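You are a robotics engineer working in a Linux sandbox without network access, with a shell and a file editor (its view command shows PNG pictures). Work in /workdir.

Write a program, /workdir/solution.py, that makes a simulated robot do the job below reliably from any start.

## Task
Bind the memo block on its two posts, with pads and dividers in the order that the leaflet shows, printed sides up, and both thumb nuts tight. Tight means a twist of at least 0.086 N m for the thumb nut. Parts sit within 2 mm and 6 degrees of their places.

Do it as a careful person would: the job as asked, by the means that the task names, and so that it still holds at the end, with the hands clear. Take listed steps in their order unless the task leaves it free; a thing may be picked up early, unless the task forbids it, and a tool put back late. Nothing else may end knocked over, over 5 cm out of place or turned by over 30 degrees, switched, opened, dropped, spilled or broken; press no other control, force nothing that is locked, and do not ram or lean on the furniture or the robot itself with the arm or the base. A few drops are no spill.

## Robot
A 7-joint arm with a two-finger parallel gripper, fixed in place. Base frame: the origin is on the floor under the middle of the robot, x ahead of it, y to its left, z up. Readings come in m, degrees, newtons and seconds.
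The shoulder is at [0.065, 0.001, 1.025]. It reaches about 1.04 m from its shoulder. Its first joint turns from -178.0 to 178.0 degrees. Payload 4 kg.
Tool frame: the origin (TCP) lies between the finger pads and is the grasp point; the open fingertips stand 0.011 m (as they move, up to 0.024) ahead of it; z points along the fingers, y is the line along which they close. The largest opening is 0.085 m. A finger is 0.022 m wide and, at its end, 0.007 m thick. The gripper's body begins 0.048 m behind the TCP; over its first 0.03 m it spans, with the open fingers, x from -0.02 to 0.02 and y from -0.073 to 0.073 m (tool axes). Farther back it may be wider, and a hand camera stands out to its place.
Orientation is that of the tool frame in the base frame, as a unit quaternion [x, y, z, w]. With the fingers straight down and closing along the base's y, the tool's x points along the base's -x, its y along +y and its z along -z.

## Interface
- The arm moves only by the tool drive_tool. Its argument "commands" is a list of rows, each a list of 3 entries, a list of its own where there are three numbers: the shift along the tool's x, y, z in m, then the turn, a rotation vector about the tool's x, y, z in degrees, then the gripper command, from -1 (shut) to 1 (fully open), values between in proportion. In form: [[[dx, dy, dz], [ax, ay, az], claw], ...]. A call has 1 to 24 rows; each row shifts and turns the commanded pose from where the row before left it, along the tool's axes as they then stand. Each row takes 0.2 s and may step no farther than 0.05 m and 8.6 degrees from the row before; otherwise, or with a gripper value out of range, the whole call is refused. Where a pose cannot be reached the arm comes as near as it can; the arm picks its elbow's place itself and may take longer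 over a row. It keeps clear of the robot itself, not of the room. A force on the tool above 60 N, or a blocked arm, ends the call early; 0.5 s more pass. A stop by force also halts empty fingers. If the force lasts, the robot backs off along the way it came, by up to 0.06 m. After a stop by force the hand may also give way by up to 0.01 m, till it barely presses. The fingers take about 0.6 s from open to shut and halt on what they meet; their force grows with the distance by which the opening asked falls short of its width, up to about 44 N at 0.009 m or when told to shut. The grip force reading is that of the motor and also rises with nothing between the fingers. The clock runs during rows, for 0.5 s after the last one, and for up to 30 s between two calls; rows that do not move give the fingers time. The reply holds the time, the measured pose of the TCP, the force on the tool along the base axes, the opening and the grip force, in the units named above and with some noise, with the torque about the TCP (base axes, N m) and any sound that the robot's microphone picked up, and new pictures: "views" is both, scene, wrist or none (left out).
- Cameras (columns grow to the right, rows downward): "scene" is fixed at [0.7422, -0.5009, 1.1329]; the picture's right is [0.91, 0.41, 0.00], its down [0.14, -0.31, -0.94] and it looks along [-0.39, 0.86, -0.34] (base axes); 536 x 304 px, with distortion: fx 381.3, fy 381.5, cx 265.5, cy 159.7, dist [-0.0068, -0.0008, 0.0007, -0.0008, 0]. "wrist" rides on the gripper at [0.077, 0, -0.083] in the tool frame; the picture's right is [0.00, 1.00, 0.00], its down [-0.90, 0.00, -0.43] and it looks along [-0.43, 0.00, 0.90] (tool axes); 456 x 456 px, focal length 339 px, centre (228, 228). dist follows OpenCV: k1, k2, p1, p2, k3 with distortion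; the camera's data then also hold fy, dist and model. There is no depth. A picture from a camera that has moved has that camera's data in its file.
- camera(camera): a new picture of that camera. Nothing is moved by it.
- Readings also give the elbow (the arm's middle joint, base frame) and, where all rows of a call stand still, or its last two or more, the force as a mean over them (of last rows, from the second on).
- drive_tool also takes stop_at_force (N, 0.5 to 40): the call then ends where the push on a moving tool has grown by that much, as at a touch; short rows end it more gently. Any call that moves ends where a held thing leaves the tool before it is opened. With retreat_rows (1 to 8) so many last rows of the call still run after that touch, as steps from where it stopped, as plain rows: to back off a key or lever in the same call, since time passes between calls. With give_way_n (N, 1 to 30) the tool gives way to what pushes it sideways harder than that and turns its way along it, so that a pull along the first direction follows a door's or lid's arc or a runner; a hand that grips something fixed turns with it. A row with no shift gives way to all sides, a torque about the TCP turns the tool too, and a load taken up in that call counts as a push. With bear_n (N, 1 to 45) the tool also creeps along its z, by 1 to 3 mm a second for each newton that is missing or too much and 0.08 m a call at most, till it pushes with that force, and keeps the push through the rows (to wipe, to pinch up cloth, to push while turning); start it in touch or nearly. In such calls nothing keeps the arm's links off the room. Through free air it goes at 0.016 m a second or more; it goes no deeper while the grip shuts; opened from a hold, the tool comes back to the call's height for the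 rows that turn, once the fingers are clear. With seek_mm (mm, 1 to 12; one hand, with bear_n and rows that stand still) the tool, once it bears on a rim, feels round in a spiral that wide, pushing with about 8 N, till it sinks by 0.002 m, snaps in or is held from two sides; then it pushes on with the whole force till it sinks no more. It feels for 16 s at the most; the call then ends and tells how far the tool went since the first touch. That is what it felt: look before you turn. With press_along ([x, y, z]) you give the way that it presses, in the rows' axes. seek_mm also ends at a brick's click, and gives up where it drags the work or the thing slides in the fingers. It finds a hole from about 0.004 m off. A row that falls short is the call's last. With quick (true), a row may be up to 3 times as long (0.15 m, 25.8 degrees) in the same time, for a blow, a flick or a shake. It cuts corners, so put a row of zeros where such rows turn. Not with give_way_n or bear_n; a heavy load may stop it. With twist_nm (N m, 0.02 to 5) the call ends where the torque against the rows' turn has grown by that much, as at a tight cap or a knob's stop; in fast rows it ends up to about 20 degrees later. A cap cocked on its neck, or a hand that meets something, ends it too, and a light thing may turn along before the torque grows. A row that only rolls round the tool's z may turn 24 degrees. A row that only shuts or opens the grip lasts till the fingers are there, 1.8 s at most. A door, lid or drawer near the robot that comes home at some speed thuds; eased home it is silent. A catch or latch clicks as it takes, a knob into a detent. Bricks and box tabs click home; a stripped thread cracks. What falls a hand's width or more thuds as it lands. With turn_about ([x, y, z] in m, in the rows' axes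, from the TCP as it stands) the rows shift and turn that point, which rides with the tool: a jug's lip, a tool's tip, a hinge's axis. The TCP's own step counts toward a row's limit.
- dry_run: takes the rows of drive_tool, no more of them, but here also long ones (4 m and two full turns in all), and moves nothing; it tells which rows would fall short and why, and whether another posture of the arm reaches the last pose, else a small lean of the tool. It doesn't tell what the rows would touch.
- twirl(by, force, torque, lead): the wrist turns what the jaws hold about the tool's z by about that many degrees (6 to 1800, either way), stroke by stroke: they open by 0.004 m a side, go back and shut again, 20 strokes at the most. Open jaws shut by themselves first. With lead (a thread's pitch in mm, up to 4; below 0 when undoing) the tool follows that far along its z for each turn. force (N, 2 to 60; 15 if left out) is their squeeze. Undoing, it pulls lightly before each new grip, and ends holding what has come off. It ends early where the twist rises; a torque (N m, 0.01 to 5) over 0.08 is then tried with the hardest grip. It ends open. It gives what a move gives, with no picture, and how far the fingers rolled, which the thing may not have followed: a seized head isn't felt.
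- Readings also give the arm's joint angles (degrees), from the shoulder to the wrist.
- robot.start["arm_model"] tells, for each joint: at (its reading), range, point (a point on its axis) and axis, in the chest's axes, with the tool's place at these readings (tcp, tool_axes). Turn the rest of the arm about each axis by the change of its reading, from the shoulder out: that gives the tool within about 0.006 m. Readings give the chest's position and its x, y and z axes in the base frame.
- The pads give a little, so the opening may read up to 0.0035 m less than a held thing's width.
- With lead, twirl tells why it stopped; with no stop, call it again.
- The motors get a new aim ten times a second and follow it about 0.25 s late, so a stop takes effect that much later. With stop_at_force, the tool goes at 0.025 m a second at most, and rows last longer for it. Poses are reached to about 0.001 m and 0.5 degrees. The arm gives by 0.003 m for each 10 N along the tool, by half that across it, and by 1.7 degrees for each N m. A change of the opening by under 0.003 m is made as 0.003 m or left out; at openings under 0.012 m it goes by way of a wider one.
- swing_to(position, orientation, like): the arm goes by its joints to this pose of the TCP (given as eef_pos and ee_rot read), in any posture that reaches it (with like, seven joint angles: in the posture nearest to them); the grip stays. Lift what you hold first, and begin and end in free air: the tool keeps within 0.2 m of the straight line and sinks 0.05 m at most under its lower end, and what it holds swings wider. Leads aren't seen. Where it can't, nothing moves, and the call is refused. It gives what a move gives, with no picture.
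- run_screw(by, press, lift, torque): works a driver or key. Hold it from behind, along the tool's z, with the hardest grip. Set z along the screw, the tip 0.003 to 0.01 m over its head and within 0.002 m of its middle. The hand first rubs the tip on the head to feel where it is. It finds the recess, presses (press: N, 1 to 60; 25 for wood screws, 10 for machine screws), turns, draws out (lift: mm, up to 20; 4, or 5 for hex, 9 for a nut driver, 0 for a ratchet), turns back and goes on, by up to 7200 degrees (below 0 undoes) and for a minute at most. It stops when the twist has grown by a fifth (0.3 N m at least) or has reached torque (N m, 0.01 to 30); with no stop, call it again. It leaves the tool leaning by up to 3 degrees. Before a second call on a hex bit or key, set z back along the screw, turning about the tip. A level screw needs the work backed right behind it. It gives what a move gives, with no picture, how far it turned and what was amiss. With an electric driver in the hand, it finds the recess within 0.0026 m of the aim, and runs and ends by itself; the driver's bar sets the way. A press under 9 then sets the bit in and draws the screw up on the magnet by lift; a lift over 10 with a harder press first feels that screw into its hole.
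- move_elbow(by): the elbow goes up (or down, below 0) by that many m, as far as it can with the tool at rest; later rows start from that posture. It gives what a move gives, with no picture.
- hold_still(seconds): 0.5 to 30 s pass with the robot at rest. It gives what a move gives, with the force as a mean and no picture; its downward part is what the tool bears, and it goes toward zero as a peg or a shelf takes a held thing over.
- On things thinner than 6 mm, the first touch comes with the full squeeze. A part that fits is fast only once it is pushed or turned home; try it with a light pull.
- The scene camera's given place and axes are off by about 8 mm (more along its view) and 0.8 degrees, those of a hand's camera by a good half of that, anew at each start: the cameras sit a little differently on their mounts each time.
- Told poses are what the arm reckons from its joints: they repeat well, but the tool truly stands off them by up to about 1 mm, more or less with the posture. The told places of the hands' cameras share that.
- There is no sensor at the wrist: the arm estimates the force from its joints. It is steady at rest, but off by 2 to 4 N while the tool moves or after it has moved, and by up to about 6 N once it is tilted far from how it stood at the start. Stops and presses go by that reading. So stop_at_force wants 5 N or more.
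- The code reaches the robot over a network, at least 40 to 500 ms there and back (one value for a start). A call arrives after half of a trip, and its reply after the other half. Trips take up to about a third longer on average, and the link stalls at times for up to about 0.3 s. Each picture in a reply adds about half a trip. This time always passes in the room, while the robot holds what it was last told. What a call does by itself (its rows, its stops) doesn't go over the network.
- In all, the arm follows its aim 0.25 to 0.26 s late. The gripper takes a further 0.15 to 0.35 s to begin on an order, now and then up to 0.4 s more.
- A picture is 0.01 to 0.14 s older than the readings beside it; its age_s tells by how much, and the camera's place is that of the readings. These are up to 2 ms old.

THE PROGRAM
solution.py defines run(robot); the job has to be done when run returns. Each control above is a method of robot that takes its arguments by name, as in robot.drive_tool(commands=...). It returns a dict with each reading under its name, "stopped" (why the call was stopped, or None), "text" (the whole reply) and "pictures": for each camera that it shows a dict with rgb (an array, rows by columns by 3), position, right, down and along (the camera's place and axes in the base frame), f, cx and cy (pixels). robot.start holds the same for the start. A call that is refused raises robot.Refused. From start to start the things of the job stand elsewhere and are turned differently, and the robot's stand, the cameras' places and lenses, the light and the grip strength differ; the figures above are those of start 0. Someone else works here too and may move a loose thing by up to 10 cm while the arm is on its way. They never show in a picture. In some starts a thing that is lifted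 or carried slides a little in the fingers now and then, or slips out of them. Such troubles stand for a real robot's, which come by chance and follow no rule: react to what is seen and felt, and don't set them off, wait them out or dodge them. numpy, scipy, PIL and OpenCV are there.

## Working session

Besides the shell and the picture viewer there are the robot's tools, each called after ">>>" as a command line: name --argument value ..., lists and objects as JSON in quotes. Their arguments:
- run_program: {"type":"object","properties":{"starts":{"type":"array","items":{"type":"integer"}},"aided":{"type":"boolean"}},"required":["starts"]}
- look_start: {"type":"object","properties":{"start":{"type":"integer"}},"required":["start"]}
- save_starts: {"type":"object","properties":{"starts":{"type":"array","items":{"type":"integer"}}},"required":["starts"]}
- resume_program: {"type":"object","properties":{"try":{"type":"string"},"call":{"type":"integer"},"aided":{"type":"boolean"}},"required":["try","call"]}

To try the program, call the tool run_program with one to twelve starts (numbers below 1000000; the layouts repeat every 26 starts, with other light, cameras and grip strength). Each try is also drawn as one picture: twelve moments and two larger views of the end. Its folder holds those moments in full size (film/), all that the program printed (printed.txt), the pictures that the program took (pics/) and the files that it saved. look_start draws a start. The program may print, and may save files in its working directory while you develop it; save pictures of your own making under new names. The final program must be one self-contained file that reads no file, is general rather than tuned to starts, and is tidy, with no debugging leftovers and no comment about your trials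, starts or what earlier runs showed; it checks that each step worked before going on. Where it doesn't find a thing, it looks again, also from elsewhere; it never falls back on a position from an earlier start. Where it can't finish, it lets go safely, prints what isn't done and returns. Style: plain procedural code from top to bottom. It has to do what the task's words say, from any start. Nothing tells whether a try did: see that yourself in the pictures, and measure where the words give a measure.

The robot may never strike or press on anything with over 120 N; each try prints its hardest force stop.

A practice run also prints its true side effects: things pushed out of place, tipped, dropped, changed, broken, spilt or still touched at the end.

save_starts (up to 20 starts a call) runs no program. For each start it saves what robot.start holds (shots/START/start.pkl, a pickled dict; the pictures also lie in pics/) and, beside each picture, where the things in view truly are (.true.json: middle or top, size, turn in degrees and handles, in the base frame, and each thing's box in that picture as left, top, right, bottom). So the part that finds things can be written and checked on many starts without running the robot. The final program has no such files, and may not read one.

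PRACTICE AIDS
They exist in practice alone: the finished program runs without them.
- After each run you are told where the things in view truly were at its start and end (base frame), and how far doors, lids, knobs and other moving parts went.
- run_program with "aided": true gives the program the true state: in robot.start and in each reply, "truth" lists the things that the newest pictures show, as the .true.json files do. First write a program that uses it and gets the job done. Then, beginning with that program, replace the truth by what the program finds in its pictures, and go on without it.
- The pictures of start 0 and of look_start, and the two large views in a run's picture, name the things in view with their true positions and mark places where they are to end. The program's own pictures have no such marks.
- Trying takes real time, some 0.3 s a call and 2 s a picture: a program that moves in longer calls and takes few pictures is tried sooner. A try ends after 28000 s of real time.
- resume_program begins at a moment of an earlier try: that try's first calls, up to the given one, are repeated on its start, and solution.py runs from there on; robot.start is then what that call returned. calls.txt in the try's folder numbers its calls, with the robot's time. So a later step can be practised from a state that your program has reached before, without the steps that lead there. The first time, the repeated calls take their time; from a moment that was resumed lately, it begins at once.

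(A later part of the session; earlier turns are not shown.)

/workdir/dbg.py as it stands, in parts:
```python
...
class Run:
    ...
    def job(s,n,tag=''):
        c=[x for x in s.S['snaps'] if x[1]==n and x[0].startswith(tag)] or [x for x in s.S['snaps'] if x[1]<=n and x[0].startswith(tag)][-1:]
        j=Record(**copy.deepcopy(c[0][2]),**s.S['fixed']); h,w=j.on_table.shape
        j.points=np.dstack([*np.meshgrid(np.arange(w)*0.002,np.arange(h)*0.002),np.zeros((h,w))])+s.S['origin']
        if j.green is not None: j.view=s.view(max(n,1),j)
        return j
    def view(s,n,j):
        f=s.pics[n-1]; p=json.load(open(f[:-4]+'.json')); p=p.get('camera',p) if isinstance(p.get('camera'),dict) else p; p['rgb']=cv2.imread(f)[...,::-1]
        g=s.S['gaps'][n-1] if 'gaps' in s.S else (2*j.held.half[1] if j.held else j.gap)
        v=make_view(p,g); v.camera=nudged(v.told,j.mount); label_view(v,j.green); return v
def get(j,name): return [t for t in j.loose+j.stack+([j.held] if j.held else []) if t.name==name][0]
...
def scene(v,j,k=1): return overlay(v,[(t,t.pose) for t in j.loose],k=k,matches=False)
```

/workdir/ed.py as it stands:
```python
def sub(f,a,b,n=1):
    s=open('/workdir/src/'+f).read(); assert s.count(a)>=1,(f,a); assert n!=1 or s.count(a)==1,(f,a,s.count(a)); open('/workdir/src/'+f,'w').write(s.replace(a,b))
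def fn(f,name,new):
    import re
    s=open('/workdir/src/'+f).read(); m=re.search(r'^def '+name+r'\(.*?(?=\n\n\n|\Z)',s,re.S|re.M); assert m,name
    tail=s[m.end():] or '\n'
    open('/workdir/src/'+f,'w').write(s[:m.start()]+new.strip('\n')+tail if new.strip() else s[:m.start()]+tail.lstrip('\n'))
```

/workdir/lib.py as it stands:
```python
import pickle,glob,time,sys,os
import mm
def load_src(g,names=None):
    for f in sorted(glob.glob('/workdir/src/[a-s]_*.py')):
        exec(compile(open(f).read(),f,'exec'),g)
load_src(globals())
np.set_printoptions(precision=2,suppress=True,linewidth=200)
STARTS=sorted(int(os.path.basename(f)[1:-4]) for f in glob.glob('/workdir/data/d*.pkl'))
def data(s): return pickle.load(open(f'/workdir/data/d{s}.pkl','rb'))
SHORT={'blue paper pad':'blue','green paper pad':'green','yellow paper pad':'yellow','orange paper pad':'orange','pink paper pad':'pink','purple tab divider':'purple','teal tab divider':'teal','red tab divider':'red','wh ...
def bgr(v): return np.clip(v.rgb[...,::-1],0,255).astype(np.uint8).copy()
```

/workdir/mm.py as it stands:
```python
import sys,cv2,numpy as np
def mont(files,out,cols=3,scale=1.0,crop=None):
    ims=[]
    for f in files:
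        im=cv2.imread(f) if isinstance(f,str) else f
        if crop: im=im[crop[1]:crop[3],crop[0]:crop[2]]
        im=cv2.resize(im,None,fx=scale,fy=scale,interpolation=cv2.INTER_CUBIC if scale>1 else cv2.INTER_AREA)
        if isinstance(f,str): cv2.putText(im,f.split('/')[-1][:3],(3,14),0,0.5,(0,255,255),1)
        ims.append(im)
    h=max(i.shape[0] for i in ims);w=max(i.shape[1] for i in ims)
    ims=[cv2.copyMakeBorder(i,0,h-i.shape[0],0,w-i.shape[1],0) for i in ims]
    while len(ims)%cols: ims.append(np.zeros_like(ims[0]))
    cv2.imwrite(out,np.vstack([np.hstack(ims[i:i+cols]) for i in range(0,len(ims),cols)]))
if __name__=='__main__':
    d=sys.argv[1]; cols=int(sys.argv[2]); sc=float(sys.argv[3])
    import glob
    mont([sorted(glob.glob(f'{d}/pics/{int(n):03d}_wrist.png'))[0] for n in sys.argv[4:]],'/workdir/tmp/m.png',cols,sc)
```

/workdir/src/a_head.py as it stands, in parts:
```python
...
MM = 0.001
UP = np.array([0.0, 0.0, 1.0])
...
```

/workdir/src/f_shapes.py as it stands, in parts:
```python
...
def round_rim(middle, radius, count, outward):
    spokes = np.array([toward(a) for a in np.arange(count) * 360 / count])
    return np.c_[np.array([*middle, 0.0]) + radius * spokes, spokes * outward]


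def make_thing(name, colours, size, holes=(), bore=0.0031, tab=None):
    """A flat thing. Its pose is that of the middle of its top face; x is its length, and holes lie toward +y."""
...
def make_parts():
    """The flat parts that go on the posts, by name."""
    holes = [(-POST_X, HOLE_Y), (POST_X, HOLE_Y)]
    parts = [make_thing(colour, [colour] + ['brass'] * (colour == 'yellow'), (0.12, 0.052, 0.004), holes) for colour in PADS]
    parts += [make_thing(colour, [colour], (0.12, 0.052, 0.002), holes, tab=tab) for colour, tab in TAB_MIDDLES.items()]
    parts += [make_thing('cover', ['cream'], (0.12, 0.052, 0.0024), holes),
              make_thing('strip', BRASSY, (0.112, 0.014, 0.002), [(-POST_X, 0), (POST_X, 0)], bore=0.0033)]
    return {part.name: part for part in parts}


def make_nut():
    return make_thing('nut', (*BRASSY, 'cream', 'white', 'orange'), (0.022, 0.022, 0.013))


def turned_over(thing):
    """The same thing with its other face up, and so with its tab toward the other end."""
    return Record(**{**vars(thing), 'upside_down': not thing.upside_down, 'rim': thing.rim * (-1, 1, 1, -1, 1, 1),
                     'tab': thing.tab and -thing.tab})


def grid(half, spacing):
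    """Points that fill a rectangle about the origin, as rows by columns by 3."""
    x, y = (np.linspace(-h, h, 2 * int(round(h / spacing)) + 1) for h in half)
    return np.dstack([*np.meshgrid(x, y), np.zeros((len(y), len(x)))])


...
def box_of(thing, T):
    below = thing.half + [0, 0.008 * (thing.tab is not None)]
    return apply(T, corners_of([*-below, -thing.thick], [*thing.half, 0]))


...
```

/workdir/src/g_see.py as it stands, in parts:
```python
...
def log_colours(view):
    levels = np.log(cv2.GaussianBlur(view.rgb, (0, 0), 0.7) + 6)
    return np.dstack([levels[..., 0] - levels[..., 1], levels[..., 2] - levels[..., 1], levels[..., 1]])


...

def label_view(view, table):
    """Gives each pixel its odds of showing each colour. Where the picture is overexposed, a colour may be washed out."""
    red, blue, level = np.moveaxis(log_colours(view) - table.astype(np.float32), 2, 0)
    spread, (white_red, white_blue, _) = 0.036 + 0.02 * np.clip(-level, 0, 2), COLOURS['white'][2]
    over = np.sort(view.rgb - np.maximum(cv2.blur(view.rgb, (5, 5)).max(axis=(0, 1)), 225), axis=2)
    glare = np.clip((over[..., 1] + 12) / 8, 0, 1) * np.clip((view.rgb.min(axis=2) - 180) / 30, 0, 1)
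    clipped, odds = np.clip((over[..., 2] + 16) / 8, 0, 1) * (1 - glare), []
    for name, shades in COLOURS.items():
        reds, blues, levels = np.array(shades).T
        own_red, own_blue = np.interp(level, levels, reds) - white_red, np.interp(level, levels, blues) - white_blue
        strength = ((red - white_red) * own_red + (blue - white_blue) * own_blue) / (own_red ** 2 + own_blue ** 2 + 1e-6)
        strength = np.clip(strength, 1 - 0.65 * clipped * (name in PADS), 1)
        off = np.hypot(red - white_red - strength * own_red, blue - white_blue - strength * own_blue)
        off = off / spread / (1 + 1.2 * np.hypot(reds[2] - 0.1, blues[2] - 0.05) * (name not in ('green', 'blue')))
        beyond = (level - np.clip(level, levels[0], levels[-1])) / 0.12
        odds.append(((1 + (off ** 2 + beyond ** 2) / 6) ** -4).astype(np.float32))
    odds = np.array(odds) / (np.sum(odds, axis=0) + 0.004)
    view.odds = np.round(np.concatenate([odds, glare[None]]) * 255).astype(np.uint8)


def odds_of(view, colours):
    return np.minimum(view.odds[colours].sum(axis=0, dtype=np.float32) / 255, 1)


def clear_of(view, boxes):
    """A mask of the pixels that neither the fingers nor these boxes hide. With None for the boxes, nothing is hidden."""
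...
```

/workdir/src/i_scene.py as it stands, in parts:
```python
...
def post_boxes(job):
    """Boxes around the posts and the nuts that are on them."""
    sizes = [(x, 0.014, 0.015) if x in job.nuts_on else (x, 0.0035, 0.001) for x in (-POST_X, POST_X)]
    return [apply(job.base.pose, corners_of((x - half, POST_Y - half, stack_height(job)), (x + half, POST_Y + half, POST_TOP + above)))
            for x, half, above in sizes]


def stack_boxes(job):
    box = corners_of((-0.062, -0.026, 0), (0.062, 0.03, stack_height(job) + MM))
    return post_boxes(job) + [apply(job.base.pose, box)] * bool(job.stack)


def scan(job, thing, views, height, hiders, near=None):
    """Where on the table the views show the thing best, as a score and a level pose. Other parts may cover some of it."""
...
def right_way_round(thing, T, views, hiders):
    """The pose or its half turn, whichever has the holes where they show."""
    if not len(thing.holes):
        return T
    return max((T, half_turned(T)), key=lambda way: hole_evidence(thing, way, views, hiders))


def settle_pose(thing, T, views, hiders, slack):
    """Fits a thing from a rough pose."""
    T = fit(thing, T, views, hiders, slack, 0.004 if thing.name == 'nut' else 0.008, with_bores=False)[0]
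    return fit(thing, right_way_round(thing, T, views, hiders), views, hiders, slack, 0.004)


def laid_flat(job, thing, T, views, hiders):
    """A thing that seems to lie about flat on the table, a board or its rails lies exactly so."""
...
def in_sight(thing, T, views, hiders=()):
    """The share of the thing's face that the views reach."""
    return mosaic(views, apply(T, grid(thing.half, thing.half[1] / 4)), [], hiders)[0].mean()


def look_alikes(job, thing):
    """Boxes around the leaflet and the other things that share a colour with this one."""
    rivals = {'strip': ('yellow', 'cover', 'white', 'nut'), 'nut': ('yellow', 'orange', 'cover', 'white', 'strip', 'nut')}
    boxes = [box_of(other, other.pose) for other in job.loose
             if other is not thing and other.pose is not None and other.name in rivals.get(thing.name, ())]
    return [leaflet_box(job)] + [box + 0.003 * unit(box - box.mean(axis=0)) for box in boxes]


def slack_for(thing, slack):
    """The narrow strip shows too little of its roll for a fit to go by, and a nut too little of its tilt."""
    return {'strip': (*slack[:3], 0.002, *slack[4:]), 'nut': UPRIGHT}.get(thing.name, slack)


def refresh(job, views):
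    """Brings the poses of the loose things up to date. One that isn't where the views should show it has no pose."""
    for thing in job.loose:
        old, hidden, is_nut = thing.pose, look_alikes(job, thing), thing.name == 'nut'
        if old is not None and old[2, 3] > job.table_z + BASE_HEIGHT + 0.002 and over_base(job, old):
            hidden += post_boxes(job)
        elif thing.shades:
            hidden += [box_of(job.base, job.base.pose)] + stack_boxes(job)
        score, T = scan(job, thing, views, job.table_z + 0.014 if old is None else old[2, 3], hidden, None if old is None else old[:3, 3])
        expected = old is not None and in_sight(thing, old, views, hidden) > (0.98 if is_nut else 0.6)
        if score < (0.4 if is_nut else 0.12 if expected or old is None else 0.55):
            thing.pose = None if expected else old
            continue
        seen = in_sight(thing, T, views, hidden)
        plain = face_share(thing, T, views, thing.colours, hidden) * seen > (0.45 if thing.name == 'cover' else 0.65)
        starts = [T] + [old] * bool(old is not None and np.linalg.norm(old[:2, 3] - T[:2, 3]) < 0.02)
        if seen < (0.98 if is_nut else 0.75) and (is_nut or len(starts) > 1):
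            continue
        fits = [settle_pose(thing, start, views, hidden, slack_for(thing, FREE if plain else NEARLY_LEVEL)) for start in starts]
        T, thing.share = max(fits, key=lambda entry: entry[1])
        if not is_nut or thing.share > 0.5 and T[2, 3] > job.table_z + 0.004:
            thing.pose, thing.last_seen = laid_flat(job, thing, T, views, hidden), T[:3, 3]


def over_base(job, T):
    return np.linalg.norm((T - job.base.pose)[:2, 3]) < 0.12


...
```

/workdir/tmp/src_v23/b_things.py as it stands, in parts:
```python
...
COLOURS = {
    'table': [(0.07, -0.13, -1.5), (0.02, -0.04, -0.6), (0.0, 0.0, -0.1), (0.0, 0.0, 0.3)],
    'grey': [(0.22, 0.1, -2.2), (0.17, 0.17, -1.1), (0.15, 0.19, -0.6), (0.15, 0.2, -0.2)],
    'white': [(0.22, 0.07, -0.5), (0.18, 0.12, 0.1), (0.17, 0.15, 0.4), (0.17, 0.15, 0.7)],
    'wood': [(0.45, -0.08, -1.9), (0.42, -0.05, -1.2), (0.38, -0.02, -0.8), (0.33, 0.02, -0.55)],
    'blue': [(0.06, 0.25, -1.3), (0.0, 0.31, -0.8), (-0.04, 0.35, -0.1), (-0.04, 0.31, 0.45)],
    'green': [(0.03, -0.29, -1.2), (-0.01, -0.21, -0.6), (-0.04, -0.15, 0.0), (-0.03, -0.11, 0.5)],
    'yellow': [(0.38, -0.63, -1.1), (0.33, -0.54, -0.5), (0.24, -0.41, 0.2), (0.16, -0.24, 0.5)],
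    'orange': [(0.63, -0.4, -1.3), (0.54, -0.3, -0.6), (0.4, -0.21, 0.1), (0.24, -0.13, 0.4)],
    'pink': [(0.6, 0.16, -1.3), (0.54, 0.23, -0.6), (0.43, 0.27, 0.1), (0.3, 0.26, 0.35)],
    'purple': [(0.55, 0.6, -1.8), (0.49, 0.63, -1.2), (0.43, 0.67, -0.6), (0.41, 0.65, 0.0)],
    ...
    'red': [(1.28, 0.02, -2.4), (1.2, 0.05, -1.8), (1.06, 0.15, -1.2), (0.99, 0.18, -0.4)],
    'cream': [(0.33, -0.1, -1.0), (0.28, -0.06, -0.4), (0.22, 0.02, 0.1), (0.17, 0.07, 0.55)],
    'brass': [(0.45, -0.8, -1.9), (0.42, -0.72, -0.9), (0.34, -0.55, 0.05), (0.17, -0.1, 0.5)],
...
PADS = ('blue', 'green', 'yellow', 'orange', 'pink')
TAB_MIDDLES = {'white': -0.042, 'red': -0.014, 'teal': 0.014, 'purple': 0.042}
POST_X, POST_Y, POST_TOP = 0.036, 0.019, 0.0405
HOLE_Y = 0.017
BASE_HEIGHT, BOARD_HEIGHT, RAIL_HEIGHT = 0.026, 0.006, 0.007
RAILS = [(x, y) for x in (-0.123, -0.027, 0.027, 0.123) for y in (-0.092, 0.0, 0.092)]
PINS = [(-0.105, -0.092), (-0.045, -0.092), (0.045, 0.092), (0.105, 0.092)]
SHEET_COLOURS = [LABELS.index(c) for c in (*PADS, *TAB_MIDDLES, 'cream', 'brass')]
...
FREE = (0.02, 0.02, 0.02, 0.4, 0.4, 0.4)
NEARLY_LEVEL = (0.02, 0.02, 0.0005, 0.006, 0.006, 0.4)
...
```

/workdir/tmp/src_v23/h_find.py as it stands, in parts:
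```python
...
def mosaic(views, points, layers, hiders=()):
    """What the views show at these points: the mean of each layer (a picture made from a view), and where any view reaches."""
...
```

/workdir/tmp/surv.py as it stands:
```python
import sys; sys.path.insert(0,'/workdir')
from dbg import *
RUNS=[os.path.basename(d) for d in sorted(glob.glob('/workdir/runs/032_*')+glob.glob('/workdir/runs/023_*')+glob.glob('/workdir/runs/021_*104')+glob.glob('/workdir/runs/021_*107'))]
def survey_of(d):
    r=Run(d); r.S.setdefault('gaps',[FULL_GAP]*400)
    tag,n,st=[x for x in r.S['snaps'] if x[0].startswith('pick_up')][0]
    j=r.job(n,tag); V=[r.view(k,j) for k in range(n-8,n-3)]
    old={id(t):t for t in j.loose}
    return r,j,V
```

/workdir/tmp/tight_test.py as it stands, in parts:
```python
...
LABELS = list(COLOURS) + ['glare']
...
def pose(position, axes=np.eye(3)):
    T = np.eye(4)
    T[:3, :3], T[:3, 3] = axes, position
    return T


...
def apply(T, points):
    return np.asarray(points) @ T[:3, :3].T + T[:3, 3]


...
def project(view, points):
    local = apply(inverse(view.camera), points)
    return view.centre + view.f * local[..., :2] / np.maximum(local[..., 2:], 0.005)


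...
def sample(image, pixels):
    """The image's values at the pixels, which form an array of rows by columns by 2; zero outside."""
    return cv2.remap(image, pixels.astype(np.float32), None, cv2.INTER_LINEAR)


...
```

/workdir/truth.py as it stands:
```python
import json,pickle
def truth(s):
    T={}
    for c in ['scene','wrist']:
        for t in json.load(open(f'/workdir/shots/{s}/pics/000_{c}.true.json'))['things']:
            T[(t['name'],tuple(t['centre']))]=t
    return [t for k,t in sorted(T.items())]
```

```bash
cd /workdir && python3 - <<'P'
from ed import *
sub('b_things.py',"HOLE_Y = 0.017\n","HOLE_Y = 0.017\nRULED_LINES = 0.00625 - 0.00682 * np.arange(5)\n")
sub('b_things.py',"PINS = [","SLOTS = [(x, y) for x in (-0.075, 0.075) for y in (-0.092, 0.0, 0.092)]\nPINS = [")
sub('f_shapes.py',"""    parts += [make_thing(colour, [colour], (0.12, 0.052, 0.002), holes, tab=tab) for colour, tab in TAB_MIDDLES.items()]
    parts += [make_thing('cover', ['cream'], (0.12, 0.052, 0.0024), holes),""","""    parts += [make_thing(colour, [colour] + ['glare'] * (colour == 'white'), (0.12, 0.052, 0.002), holes, tab=tab)
              for colour, tab in TAB_MIDDLES.items()]
    parts += [make_thing('cover', ['cream', 'glare'], (0.12, 0.052, 0.0024), holes),""")
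fn('f_shapes.py','turned_over','''
def turn_face(thing):
    """Notes that the thing's other face is up, and so its tab toward the other end."""
    thing.upside_down, thing.rim, thing.tab = not thing.upside_down, thing.rim * (-1, 1, 1, -1, 1, 1), thing.tab and -thing.tab
''')
fn('h_find.py','hole_evidence','''
def tab_share(thing, T, middle, views, hiders):
    """How much of a tab with its middle there would be of the thing's colours."""
    tab = grid((0.009, 0.002), 0.002) + [middle, -thing.half[1] - 0.005, 0]
    return mosaic(views, apply(T, tab), [lambda v: odds_of(v, thing.colours)], hiders)[0].mean()


def hole_evidence(thing, T, views, hiders=()):
    """How clearly the holes, and the tab if there is one, show where this pose has them."""
    spots = np.array([np.vstack([hole + round_rim((0, 0), radius, 12, 1)[:, :3] for radius in (0.001, 0.006)]) for hole in thing.holes])
    level, own, seen = mosaic(views, apply(T, spots), [lambda v: np.log(v.rgb.sum(axis=2) + 20),
                                                       lambda v: odds_of(v, thing.colours + thing.shades)], hiders)
    contrast = np.abs(np.median(level[:, 12:], axis=1) - level[:, :12].mean(axis=1)).clip(0, 0.4)
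    evidence = np.sum(contrast * own[:, 12:].mean(axis=1) * seen.all(axis=1))
    return evidence if thing.tab is None else evidence + 0.4 * tab_share(thing, T, thing.tab, views, hiders)
''')
fn('h_find.py','face_share','''
def face_share(thing, T, views, colours, hiders=(), extent=0.72):
    """The share of the thing's face in sight that has these colours."""
    shows, seen = mosaic(views, apply(T, grid(thing.half * extent, thing.half[1] / 8)), [lambda v: odds_of(v, colours)], hiders)
    return float(shows[seen].mean()) if seen.mean() > 0.3 else 0.0


def flowers_on(T, views, hiders):
    """For each third of a sheet that is in sight: whether it is speckled with colours, as the cover's printed side is."""
    layers = [lambda view, k=k: log_colours(view)[..., k].copy() for k in (0, 1)]
    *tints, seen = mosaic(views, apply(T, grid((0.056, 0.022), MM)), layers, hiders)
    speckle = np.hypot(*(cv2.GaussianBlur(tint, (0, 0), 1) - cv2.GaussianBlur(tint, (0, 0), 3) for tint in tints))
    seen = cv2.erode(seen.astype(np.uint8), np.ones((13, 13))) > 0
    return [np.percentile(third[shown], 70) > THR for third, shown in zip(np.array_split(speckle, 3, 1), np.array_split(seen, 3, 1))
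            if shown.mean() > 0.4]


def lines_on(T, view):
    """How much darker than the paper a pad is where its ruled lines would be."""
    points = grid((0.052, 0.024), 0.0004)
    level, seen = mosaic([view], apply(T, points), [lambda v: np.log(v.rgb + 10).sum(axis=2)])
    dip, seen = (level[:-8] + level[8:]) / 2 - level[4:-4], seen[:-8] & seen[8:]
    profile = np.sum(dip.clip(-0.5, 0.5) * seen, axis=1) / np.maximum(seen.sum(axis=1), 1)
    return max(np.median(np.interp(way * RULED_LINES + shift, points[4:-4, 0, 1], profile))
               for way in (-1, 1) for shift in np.linspace(-0.0012, 0.0012, 13))
''')
fn('i_scene.py','refresh','''
def is_itself(thing, T, views, hiders):
    """Whether it is this thing that lies there. In strong light only flowers and tab tell the cover from the white divider."""
    if face_share(thing, T, views, thing.colours, hiders, 0.95) < 0.08:
        return False
    flowers = flowers_on(T, views, hiders) if thing.name in ('white', 'cover') else []
    if thing.name == 'cover' and not all(flowers):
        return any(flowers) or tab_share(thing, T, TAB_MIDDLES['white'], views, hiders) < 0.5
    return thing.name != 'white' or len(flowers) < 2 or not all(flowers)


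def check_face(thing, view):
    """Finds out from a close view of an uncovered sheet which of its faces is up."""
    if thing.tab is not None:
        as_thought, mirrored = (tab_share(thing, thing.pose, way * thing.tab, [view], ()) for way in (1, -1))
        turned = mirrored > 0.6 and as_thought < 0.2
    elif thing.name in PADS:
        turned = thing.upside_down == (lines_on(thing.pose, view) > 0.03)
    else:
        flowers = flowers_on(thing.pose, [view], ()) if thing.name == 'cover' else []
        turned = len(flowers) > 1 and thing.upside_down == any(flowers)
    if turned:
        turn_face(thing)


def locate(job, thing, views):
    """Where the views show a loose thing. Its old pose holds if they don't reach there; with None it has gone from there."""
    old, hidden, is_nut = thing.pose, look_alikes(job, thing), thing.name == 'nut'
    if old is not None and old[2, 3] > job.table_z + BASE_HEIGHT + 0.002 and over_base(job, old):
        hidden += post_boxes(job)
    elif thing.shades:
        hidden += [box_of(job.base, job.base.pose)] + stack_boxes(job)
    expected = old is not None and in_sight(thing, old, views, hidden) > (0.98 if is_nut else 0.6)
    for _ in range(3):
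        score, T = scan(job, thing, views, job.table_z + 0.014 if old is None else old[2, 3], hidden, None if old is None else old[:3, 3])
        if score < (0.4 if is_nut else 0.12 if expected or old is None else 0.55):
            break
        seen = in_sight(thing, T, views, hidden)
        plain = face_share(thing, T, views, thing.colours, hidden) * seen > (0.45 if thing.name == 'cover' else 0.65)
        starts = [T] + [old] * bool(old is not None and np.linalg.norm(old[:2, 3] - T[:2, 3]) < 0.02)
        if seen < (0.98 if is_nut else 0.75) and (is_nut or len(starts) > 1):
            return old
        fits = [settle_pose(thing, start, views, hidden, slack_for(thing, FREE if plain else NEARLY_LEVEL)) for start in starts]
        T, share = max(fits, key=lambda entry: entry[1])
        thing.share = share
        if is_nut and (share < 0.5 or T[2, 3] < job.table_z + 0.004):
            return old
        if is_itself(thing, T, views, hidden):
            return laid_flat(job, thing, T, views, hidden)
        hidden.append(box_of(thing, T))
    return None if expected else old


def refresh(job, views):
    """Brings the poses of the loose things up to date."""
    for thing in job.loose:
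        thing.pose = locate(job, thing, views)
        if thing.pose is not None:
            thing.last_seen = thing.pose[:3, 3]
''')
P
sed -i 's/> THR for/> 0.008 for/' src/h_find.py
cat > tmp/surv2.py <<'P'
import sys; sys.path.insert(0,'/workdir/tmp')
from surv import *
def spk(T,views,hiders=()):
    layers = [lambda view, k=k: log_colours(view)[..., k].copy() for k in (0, 1)]
    *tints, seen = mosaic(views, apply(T, grid((0.056, 0.022), MM)), layers, hiders)
    speckle = np.hypot(*(cv2.GaussianBlur(tint, (0, 0), 1) - cv2.GaussianBlur(tint, (0, 0), 3) for tint in tints))
    seen = cv2.erode(seen.astype(np.uint8), np.ones((13, 13))) > 0
    return np.array([np.percentile(third[shown], 70) for third, shown in zip(np.array_split(speckle, 3, 1), np.array_split(seen, 3, 1)) if shown.mean() > 0.4])*1000
for d in RUNS:
    try: r,j,V=survey_of(d)
    except Exception as e: continue
    old=[(t.name,t.pose) for t in j.loose]
    j.loose=[*make_parts().values(),make_nut(),make_nut()]
    refresh(j,V); print(d,end=' ')
    for (n,T),t in zip(old,j.loose):
        if T is None or t.pose is None or np.linalg.norm(T[:3,3]-t.pose[:3,3])>0.004: print('DIFF',n,None if T is None else T[:3,3].round(3)*1000,None if t.pose is None else t.pose[:3,3].round(3)*1000,end=' ')
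    for n in('white','cover'):
        t=get(j,n)
        if t.pose is not None: print(n,spk(t.pose,V).round(),end=' ')
        for tag,k,st in r.S['snaps']:
            if tag=='best_grasp '+n and st['held'] is None and 'gaps' in r.S and d<'033' and d>'03':
                jj=r.job(k,tag); print(spk(get(jj,n).pose,[jj.view]).round(),end=' ')
    print()
P
python3 tmp/surv2.py
```

```text
021_start104 DIFF cover [673. 265. 746.] [670. 127. 756.] white [2. 1. 2.] cover [2. 1. 2.] 
021_start107 DIFF cover [545.  94. 759.] [678. 217. 756.] white [10. 23.  1.] cover [10. 23.  1.] 
023_start105 DIFF cover [788.  56. 754.] [791.  53. 752.] white [2. 1. 1.] cover [ 8.  9. 12.] 
023_start108 white [1. 1. 1.] cover [12. 14. 14.] 
023_start109 white [2. 2. 2.] cover [24. 25. 26.] 
023_start112 DIFF cover [733. -12. 751.] [782. 150. 755.] white [2. 2. 2.] cover [2. 2. 2.] 
023_start116 DIFF orange [460. 537. 745.] [457. 535. 753.] DIFF cover [773.  28. 753.] [819. 222. 756.] white [18.  1.  1.] cover [18.  1.  1.] 
023_start118 DIFF cover [753.  33. 756.] [747.  30. 758.] white [1. 1. 1.] cover [15. 15. 17.] 
023_start123 white [1. 1. 1.] cover [16. 13. 13.] 
023_start129 DIFF cover [681. 269. 757.] [745. 201. 755.] white [9. 1. 1.] cover [9. 1. 1.] 
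032_start106 DIFF cover [807. 125. 756.] [817. 130. 756.] white [ 1.  2. 14.] cover [13. 14. 15.] 
032_start110 DIFF orange None None DIFF white [848.   4. 755.] [821.  74. 755.] DIFF cover [273. 365. 756.] [851.   2. 754.] white [1. 1. 2.] cover [ 9.  8. 11.] 
032_start111 DIFF cover [459. 185. 752.] [459. 185. 747.] white [2. 2. 7.] [3. 3. 3.] [5. 4. 3.] cover [22. 24. 23.] [45. 43. 46.] [51. 55. 53.] 
032_start113 DIFF nut [398. 300. 753.] [571.  46. 768.] DIFF nut [571.  46. 768.] [398. 300. 753.] white [1. 1. 1.] [3. 2. 2.] [4. 3. 2.] cover [13. 14. 15.] [38. 39. 38.] [45. 41. 42.] 
032_start114 DIFF cover [633.  -6. 755.] [716. 188. 755.] DIFF strip [593.  51. 754.] [576.  66. 755.] white [ 1.  1. 27.] [3. 2. 2.] [4. 3. 4.] cover [ 1.  1. 27.] [35. 32. 31.] [27. 29. 38.] [38. 42. 38.] 
032_start116 DIFF cover [772.  28. 754.] [819. 221. 756.] white [18.  1.  1.] cover [18.  1.  1.] 
032_start118 white [1. 1. 1.] [1. 1. 2.] [3. 2. 3.] [4. 2. 2.] [4. 7. 4.] cover [15. 15. 17.] [42. 40. 39.] [39. 46. 43.] 
032_start123 DIFF cover [677.  61. 754.] [680.  59. 755.] white [1. 2. 2.] [2. 2. 3.] [3. 4. 3.] cover [16. 15. 15.] [31. 40. 42.] [39. 41. 47.] 
```

```bash
cd /workdir && python3 - <<'P'
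from ed import *
sub('h_find.py',"""    return [np.percentile(third[shown], 70) > 0.008 for third, shown in zip(np.array_split(speckle, 3, 1), np.array_split(seen, 3, 1))
            if shown.mean() > 0.4]""","""    least = 0.0024 / min(np.linalg.norm(view.camera[:3, 3] - T[:3, 3]) for view in views)
    return [np.percentile(third[shown], 70) > least for third, shown in zip(np.array_split(speckle, 3, 1), np.array_split(seen, 3, 1))
            if shown.mean() > 0.4]""")
fn('i_scene.py','is_itself','''
def is_itself(job, thing, T, views, hiders):
    """Whether it is this thing that lies there. In strong light only its flowers tell the cover from the white divider."""
    if face_share(thing, T, views, thing.colours, hiders, 0.95) < 0.08:
        return False
    if thing.name not in ('white', 'cover'):
        return True
    flowers = flowers_on(T, views, hiders)
    if len(flowers) > 1 and all(flowers):
        return thing.name == 'cover'
    return thing.name == 'white' or not any(other.name == 'white' and other.pose is not None
                                            and np.linalg.norm((other.pose - T)[:2, 3]) < 0.012 for other in job.loose)
''')
sub('i_scene.py',"if is_itself(thing,","if is_itself(job, thing,")
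P
cat > tmp/surv2.py <<'P'
import sys; sys.path.insert(0,'/workdir/tmp')
from surv import *
from truth import truth
for d in (sys.argv[1:] or RUNS):
    try: r,j,V=survey_of(d)
    except Exception as e: continue
    j.loose=[*make_parts().values(),make_nut(),make_nut()]
    s=int(d.split('start')[1])%26
    tr=data(s)['truth'] if s in STARTS else truth(s)
    refresh(j,V); print(d,end=' ')
    for t in j.loose:
        c=[np.array(x['centre']) for x in tr if SHORT.get(x['name'])==t.name]
        if t.pose is None: print(t.name,'None',end=' | '); continue
        if not c: print(t.name,'?',end=' | '); continue
        e=min((t.pose[:3,3]-t.thick/2*UP-x for x in c),key=np.linalg.norm)*1000
        if np.linalg.norm(e[:2])>6: print(t.name,e.round(),end=' | ')
    print()
P
python3 tmp/surv2.py
```

```text
021_start104 
021_start107 
023_start105 
023_start108 
023_start109 
023_start112 
023_start116 
023_start118 
023_start123 
023_start129 
032_start106 
032_start110 orange None | 
032_start111 
032_start113 
032_start114 
032_start116 
032_start118 
032_start123 
```

```bash
cd /workdir && python3 - <<'P'
import sys; sys.path.insert(0,'/workdir/tmp')
from surv import *
r,j,V=survey_of('032_start110')
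print([ (x['name'],x['centre'],x['tilt']) for x in data(6)['truth'] if 'orange' in x['name']])
j.loose=[*make_parts().values(),make_nut(),make_nut()]
refresh(j,V)
ims=[scene(v,j) for v in V[:3]]+[cv2.cvtColor((odds_of(v,get(j,'orange').colours)*255).astype(np.uint8),cv2.COLOR_GRAY2BGR) for v in V[:3]]
mm.mont(ims,'tmp/m.png',3,1)
P
```

```text
Traceback (most recent call last):
  File "<stdin>", line 4, in <module>
  File "/workdir/lib.py", line 9, in data
    def data(s): return pickle.load(open(f'/workdir/data/d{s}.pkl','rb'))
                                    ~~~~^^^^^^^^^^^^^^^^^^^^^^^^^^^^^^^^
FileNotFoundError: [Errno 2] No such file or directory: '/workdir/data/d6.pkl'
```

View /workdir/tmp/m.png

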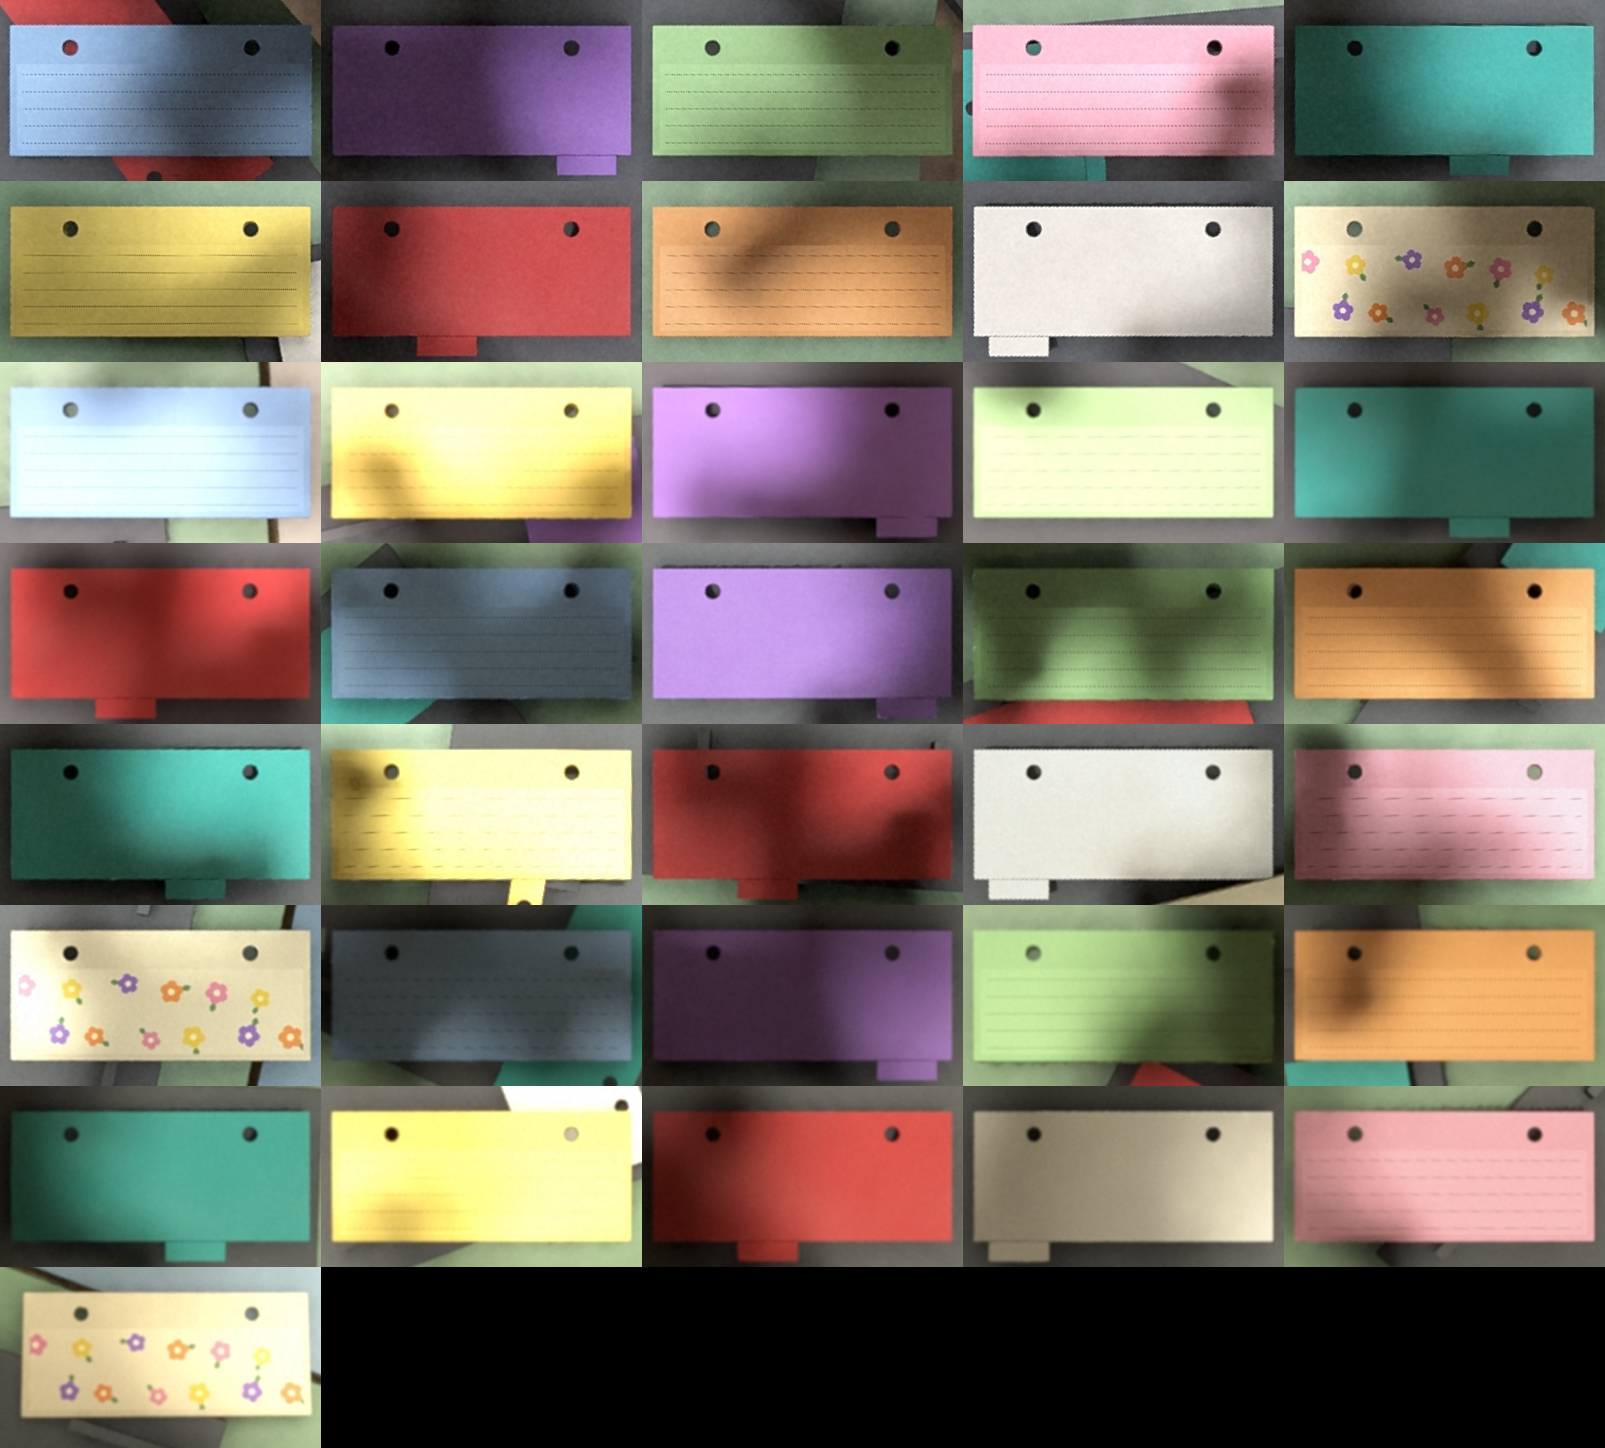

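```bash
cd /workdir && python3 - <<'P'
import sys; sys.path.insert(0,'/workdir/tmp')
from surv import *
from truth import truth
r,j,V=survey_of('032_start110')
o=[x for x in truth(6) if 'orange' in x['name']]; print(o[0]['centre'],o[0].get('tilt'))
j.loose=[*make_parts().values(),make_nut(),make_nut()]
refresh(j,V)
c=np.array(o[0]['centre'])
V2=sorted(V,key=lambda v:np.linalg.norm(project(v,c)-228))[:2]
for v in V2:
    u=project(v,c).round().astype(int); print(u,v.rgb[u[1]-2:u[1]+3,u[0]-2:u[0]+3].mean((0,1)),(log_colours(v)-j.green)[u[1],u[0]],dict((l,int(x)) for l,x in zip(LABELS,v.odds[:,u[1],u[0]]) if x>10), cv2.blur(v.rgb,(5,5)).max((0,1)))
mm.mont([scene(v,j) for v in V2],'tmp/m.png',2,1)
P
```

```text
[0.293, 0.607, 0.755] 0
[269 183] [254.68 252.48 187.32] [ 0.11 -0.09  0.27] {'green': 39, 'yellow': 176, 'orange': 20, 'glare': 42} [255. 255. 255.]
[111 192] [254.4  231.32 157.4 ] [ 0.19 -0.17  0.19] {'yellow': 238, 'orange': 14} [255. 255. 255.]
```

```bash
cd /workdir && cat > tmp/colset.py <<'P'
import sys; sys.path.insert(0,'/workdir/tmp')
from surv import *
from truth import truth
# pixel samples of known things: (name, rgb, cap, green)
out=[]
def add(name,T,half,v,j,d):
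    pts=apply(T,grid(half,0.004)); px=project(v,pts); ok=sample(clear_of(v,()),px)>0.99
    if ok.mean()<0.5: return
    out.append((d,name,sample(cv2.GaussianBlur(v.rgb,(0,0),0.7),px)[ok],cv2.blur(v.rgb,(5,5)).max((0,1)),j.green))
for d in RUNS:
    try: r,j,V=survey_of(d)
    except Exception as e: continue
    j.loose=[*make_parts().values(),make_nut(),make_nut()]; refresh(j,V)
    if d.endswith('110'): get(j,'orange').pose=pose((0.293,0.607,0.757))
    for t in j.loose:
        if t.pose is None or t.name in('nut','strip'): continue
        if any(o is not t and o.pose is not None and np.linalg.norm((o.pose-t.pose)[:2,3])<0.085 and o.pose[2,3]>t.pose[2,3] for o in j.loose): continue
        for v in V: add(t.name,t.pose,t.half*0.75 if not(d.endswith('110') and t.name=='orange') else (0.016,0.016),v,j,d)
    if d<'03': continue
    for tag,n,st in r.S['snaps']:
        if tag.startswith('best_grasp') and st['held'] is None:
            jj=r.job(n,tag); t=[x for x in jj.loose if x.name==tag.split()[1]]
            if t and t[0].pose is not None and t[0].name not in('nut','strip'): add(t[0].name,t[0].pose,t[0].half*0.75,jj.view,jj,d)
pickle.dump(out,open('/workdir/tmp/colset.pkl','wb')); print(len(out))
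P
python3 tmp/colset.py; python3 - <<'P'
import sys; sys.path.insert(0,'/workdir')
from lib import *
S=pickle.load(open('/workdir/tmp/colset.pkl','rb'))
for name in (*PADS,'purple','teal','red','white','cover'):
    A=[]
    for d,n,rgb,cap,g in S:
        if n!=name: continue
        l=np.log(rgb+6); x=np.c_[l[:,0]-l[:,1],l[:,2]-l[:,1],l[:,1]]-g
        A.append(np.c_[x,(rgb-np.maximum(cap,225)).max(1)])
    A=np.vstack(A); u=A[A[:,3]<-14]; print(name,'clipped %.2f'%(1-len(u)/len(A)),end=' ')
    for lo in np.arange(-0.8,0.7,0.25):
        m=(u[:,2]>lo)&(u[:,2]<lo+.25)
        if m.sum()>300: print('%.1f:(%.2f %.2f)'%(lo+.125,*np.median(u[m,:2],0)),end=' ')
    print()
print(np.array([(*g,*cap) for d,n,rgb,cap,g in S[::90]]))
P
```

```text
583
blue clipped 0.29 -0.7:(-0.01 0.32) -0.4:(-0.03 0.35) -0.2:(-0.04 0.36) 0.1:(-0.04 0.36) 
green clipped 0.29 -0.7:(-0.01 -0.22) -0.4:(-0.03 -0.19) -0.2:(-0.04 -0.17) 0.1:(-0.04 -0.13) 0.3:(-0.04 -0.12) 
yellow clipped 0.59 -0.7:(0.34 -0.55) -0.4:(0.32 -0.51) -0.2:(0.27 -0.45) 0.1:(0.26 -0.42) 0.3:(0.24 -0.39) 
orange clipped 0.57 -0.7:(0.55 -0.29) -0.4:(0.51 -0.25) -0.2:(0.48 -0.26) 0.1:(0.46 -0.24) 
pink clipped 0.57 -0.7:(0.54 0.24) -0.4:(0.51 0.26) -0.2:(0.47 0.26) 0.1:(0.45 0.27) 
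purple clipped 0.07 -0.7:(0.44 0.68) -0.4:(0.42 0.67) -0.2:(0.41 0.66) 
teal clipped 0.01 -0.7:(-0.54 0.07) -0.4:(-0.55 0.11) -0.2:(-0.60 0.14) 0.1:(-0.60 0.14) 
red clipped 0.10 -0.7:(1.01 0.18) 
white clipped 0.69 -0.4:(0.22 0.08) -0.2:(0.19 0.10) 0.1:(0.18 0.13) 0.3:(0.17 0.14) 
cover clipped 0.56 -0.7:(0.29 -0.08) -0.4:(0.27 -0.04) -0.2:(0.25 -0.02) 0.1:(0.22 0.02) 0.3:(0.21 0.02) 
[[ -0.15  -0.16   5.11 244.88 246.44 252.  ]
 [ -0.23  -0.14   5.05 237.84 226.8  253.8 ]
 [ -0.16  -0.21   5.08 240.   228.8  225.56]
 [ -0.1   -0.21   5.28 255.   255.   255.  ]
 [ -0.18  -0.16   5.15 243.28 208.64 213.84]
 [ -0.17  -0.14   5.28 255.   252.28 253.48]
 [ -0.15  -0.22   5.17 255.   255.   254.96]]
```

```bash
cd /workdir && cp src/g_see.py tmp/g_old.py && cp src/b_things.py tmp/b_old.py && python3 - <<'P'
from ed import *
sub('b_things.py',"(0.24, -0.41, 0.2), (0.16, -0.24, 0.5)]","(0.25, -0.41, 0.2), (0.23, -0.37, 0.65)]")
sub('b_things.py',"(0.4, -0.21, 0.1), (0.24, -0.13, 0.4)]","(0.45, -0.23, 0.1), (0.42, -0.21, 0.45)]")
sub('b_things.py',"(0.43, 0.27, 0.1), (0.3, 0.26, 0.35)]","(0.45, 0.27, 0.1), (0.42, 0.27, 0.4)]")
sub('b_things.py',"(-0.04, 0.35, -0.1), (-0.04, 0.31, 0.45)]","(-0.04, 0.35, -0.1), (-0.04, 0.35, 0.45)]")
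sub('b_things.py',"(0.22, 0.02, 0.1), (0.17, 0.07, 0.55)]","(0.22, 0.02, 0.1), (0.2, 0.03, 0.6)]")
fn('g_see.py','label_view','''
def label_view(view, table):
    """Gives each pixel its odds of showing each colour. An overexposed channel may stand for more light than it shows."""
    red, blue, level = np.moveaxis(log_colours(view) - table.astype(np.float32), 2, 0)
    over = np.moveaxis(view.rgb - np.maximum(cv2.blur(view.rgb, (5, 5)).max(axis=(0, 1)), 210), 2, 0)
    glare = np.clip((np.median(over, axis=0) + 12) / 8, 0, 1) * np.clip((view.rgb.min(axis=2) - 180) / 30, 0, 1)
    trust = 1 - KK * np.clip((over + 20) / 10, 0, 1) * np.clip((-over.min(axis=0) - 10) / 10, 0, 1)
    spread, odds = 0.036 + 0.02 * np.clip(-level, 0, 2), []
    for name, shades in COLOURS.items():
        reds, blues, levels = np.array(shades, np.float32).T
        misses = np.array([np.interp(level, levels, reds) - red, 0 * level, np.interp(level, levels, blues) - blue], np.float32)
        brighter = -np.sum(misses * trust ** 2, axis=0) / np.sum(trust ** 2, axis=0)
        misses = np.minimum(misses + brighter, (misses + brighter) * trust)
        off = np.hypot(misses[0] - misses[1], misses[2] - misses[1])
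        off = off / spread / (1 + 1.2 * np.hypot(reds[2] - 0.1, blues[2] - 0.05) * (name not in ('green', 'blue')))
        lit = level + np.maximum(brighter, 0) * (1 - trust[1])
        beyond = (lit - np.clip(lit, levels[0], levels[-1])) / 0.12
        odds.append((1 + (off ** 2 + beyond ** 2) / 6) ** -4)
    odds = np.array(odds) / (np.sum(odds, axis=0) + 0.004)
    view.odds = np.round(np.concatenate([odds, glare[None]]) * 255).astype(np.uint8)
''')
P
cat > tmp/coltest.py <<'P'
import sys; sys.path.insert(0,'/workdir')
import lib; from lib import *
S=pickle.load(open('/workdir/tmp/colset.pkl','rb'))
def evalit(G):
    parts=make_parts(); rows=[]
    blur=cv2.GaussianBlur
    for d,n,rgb,cap,g in S:
        im=np.repeat(np.repeat(np.vstack([rgb,cap[None]])[None],5,0),5,1).astype(np.float32)
        v=Record(rgb=im); G['label_view'](v,g); o=v.odds[:,2,2:-5:5]/255
        sh={k:np.minimum(o[p.colours].sum(0),1).mean() for k,p in parts.items() if k!='strip'}
        own=sh.pop(n)
        if n in('white','cover'): sh.pop('white',0); sh.pop('cover',0)
        if n in PADS: sh.pop('white',0); sh.pop('cover',0)
        k=max(sh,key=sh.get); rows.append((n,own,k,sh[k],d[-3:]))
    for n in parts:
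        R=[r for r in rows if r[0]==n]
        if R: print('%-7s own mean %.2f min %s  rival max %s'%(n,np.mean([r[1] for r in R]),['%.2f@%s'%(r[1],r[4]) for r in sorted(R,key=lambda r:r[1])[:3]],['%s%.2f@%s'%r[2:] for r in sorted(R,key=lambda r:-r[3])[:2]]))
if 'old' in sys.argv:
    G=dict(vars(lib)); exec(open('/workdir/tmp/b_old.py').read(),G); exec(open('/workdir/tmp/g_old.py').read(),G); evalit(G)
for k in map(float,[a for a in sys.argv[1:] if a!='old']):
    print('KK',k); lib.KK=k; evalit(vars(lib))
P
python3 tmp/coltest.py old 0.8 0.95
```

```text
blue    own mean 0.97 min ['0.69@110', '0.89@123', '0.90@123']  rival max ['pink0.01@110', 'pink0.01@116']
green   own mean 0.92 min ['0.30@110', '0.72@116', '0.72@116']  rival max ['yellow0.05@123', 'yellow0.04@116']
yellow  own mean 0.95 min ['0.36@123', '0.66@110', '0.76@123']  rival max ['orange0.18@123', 'orange0.15@123']
orange  own mean 0.86 min ['0.06@110', '0.09@110', '0.18@116']  rival max ['yellow0.93@110', 'yellow0.81@116']
pink    own mean 0.94 min ['0.41@116', '0.42@116', '0.54@123']  rival max ['blue0.07@110', 'red0.01@118']
white   own mean 0.93 min ['0.49@118', '0.79@118', '0.79@129']  rival max ['pink0.19@123', 'pink0.13@123']
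red     own mean 0.98 min ['0.79@123', '0.80@123', '0.96@116']  rival max ['green0.14@123', 'green0.14@123']
teal    own mean 0.99 min ['0.99@113', '0.99@111', '0.99@118']  rival max ['blue0.00@114', 'blue0.00@113']
purple  own mean 0.99 min ['0.98@110', '0.98@116', '0.98@116']  rival max ['white0.01@110', 'blue0.00@116']
cover   own mean 0.70 min ['0.40@129', '0.43@118', '0.43@118']  rival max ['orange0.29@129', 'orange0.25@129']
KK 0.8
blue    own mean 0.97 min ['0.87@110', '0.94@113', '0.95@106']  rival max ['teal0.01@123', 'teal0.01@111']
green   own mean 0.92 min ['0.21@110', '0.68@116', '0.68@116']  rival max ['yellow0.02@110', 'yellow0.01@114']
yellow  own mean 0.93 min ['0.56@123', '0.71@110', '0.72@106']  rival max ['orange0.26@110', 'orange0.26@106']
orange  own mean 0.95 min ['0.30@110', '0.50@123', '0.51@123']  rival max ['yellow0.63@110', 'yellow0.47@123']
pink    own mean 0.93 min ['0.23@123', '0.23@123', '0.47@116']  rival max ['purple0.12@116', 'purple0.12@116']
white   own mean 0.94 min ['0.49@118', '0.81@118', '0.84@113']  rival max ['yellow0.02@111', 'yellow0.02@111']
red     own mean 0.98 min ['0.79@123', '0.80@123', '0.96@116']  rival max ['green0.14@123', 'green0.14@123']
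teal    own mean 0.99 min ['0.99@113', '0.99@111', '0.99@118']  rival max ['blue0.00@114', 'blue0.00@113']
purple  own mean 0.99 min ['0.98@116', '0.98@116', '0.98@116']  rival max ['white0.01@110', 'blue0.00@116']
cover   own mean 0.77 min ['0.64@118', '0.65@106', '0.65@118']  rival max ['yellow0.22@111', 'yellow0.19@112']
KK 0.95
blue    own mean 0.97 min ['0.89@110', '0.94@113', '0.95@106']  rival max ['teal0.01@123', 'teal0.01@111']
green   own mean 0.92 min ['0.22@110', '0.72@110', '0.74@116']  rival max ['yellow0.04@110', 'yellow0.02@114']
yellow  own mean 0.91 min ['0.57@123', '0.67@110', '0.68@106']  rival max ['orange0.32@110', 'orange0.31@106']
orange  own mean 0.95 min ['0.33@110', '0.52@123', '0.53@123']  rival max ['yellow0.65@110', 'yellow0.45@123']
pink    own mean 0.92 min ['0.23@123', '0.23@123', '0.47@116']  rival max ['purple0.22@116', 'purple0.22@116']
white   own mean 0.94 min ['0.49@118', '0.81@118', '0.83@129']  rival max ['green0.05@110', 'yellow0.03@111']
red     own mean 0.98 min ['0.79@123', '0.80@123', '0.96@116']  rival max ['green0.14@123', 'green0.14@123']
teal    own mean 0.99 min ['0.99@113', '0.99@111', '0.99@118']  rival max ['blue0.00@114', 'blue0.00@113']
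purple  own mean 0.99 min ['0.98@116', '0.98@116', '0.98@116']  rival max ['white0.01@110', 'blue0.00@116']
cover   own mean 0.75 min ['0.55@118', '0.56@118', '0.59@106']  rival max ['yellow0.28@116', 'yellow0.28@116']
```

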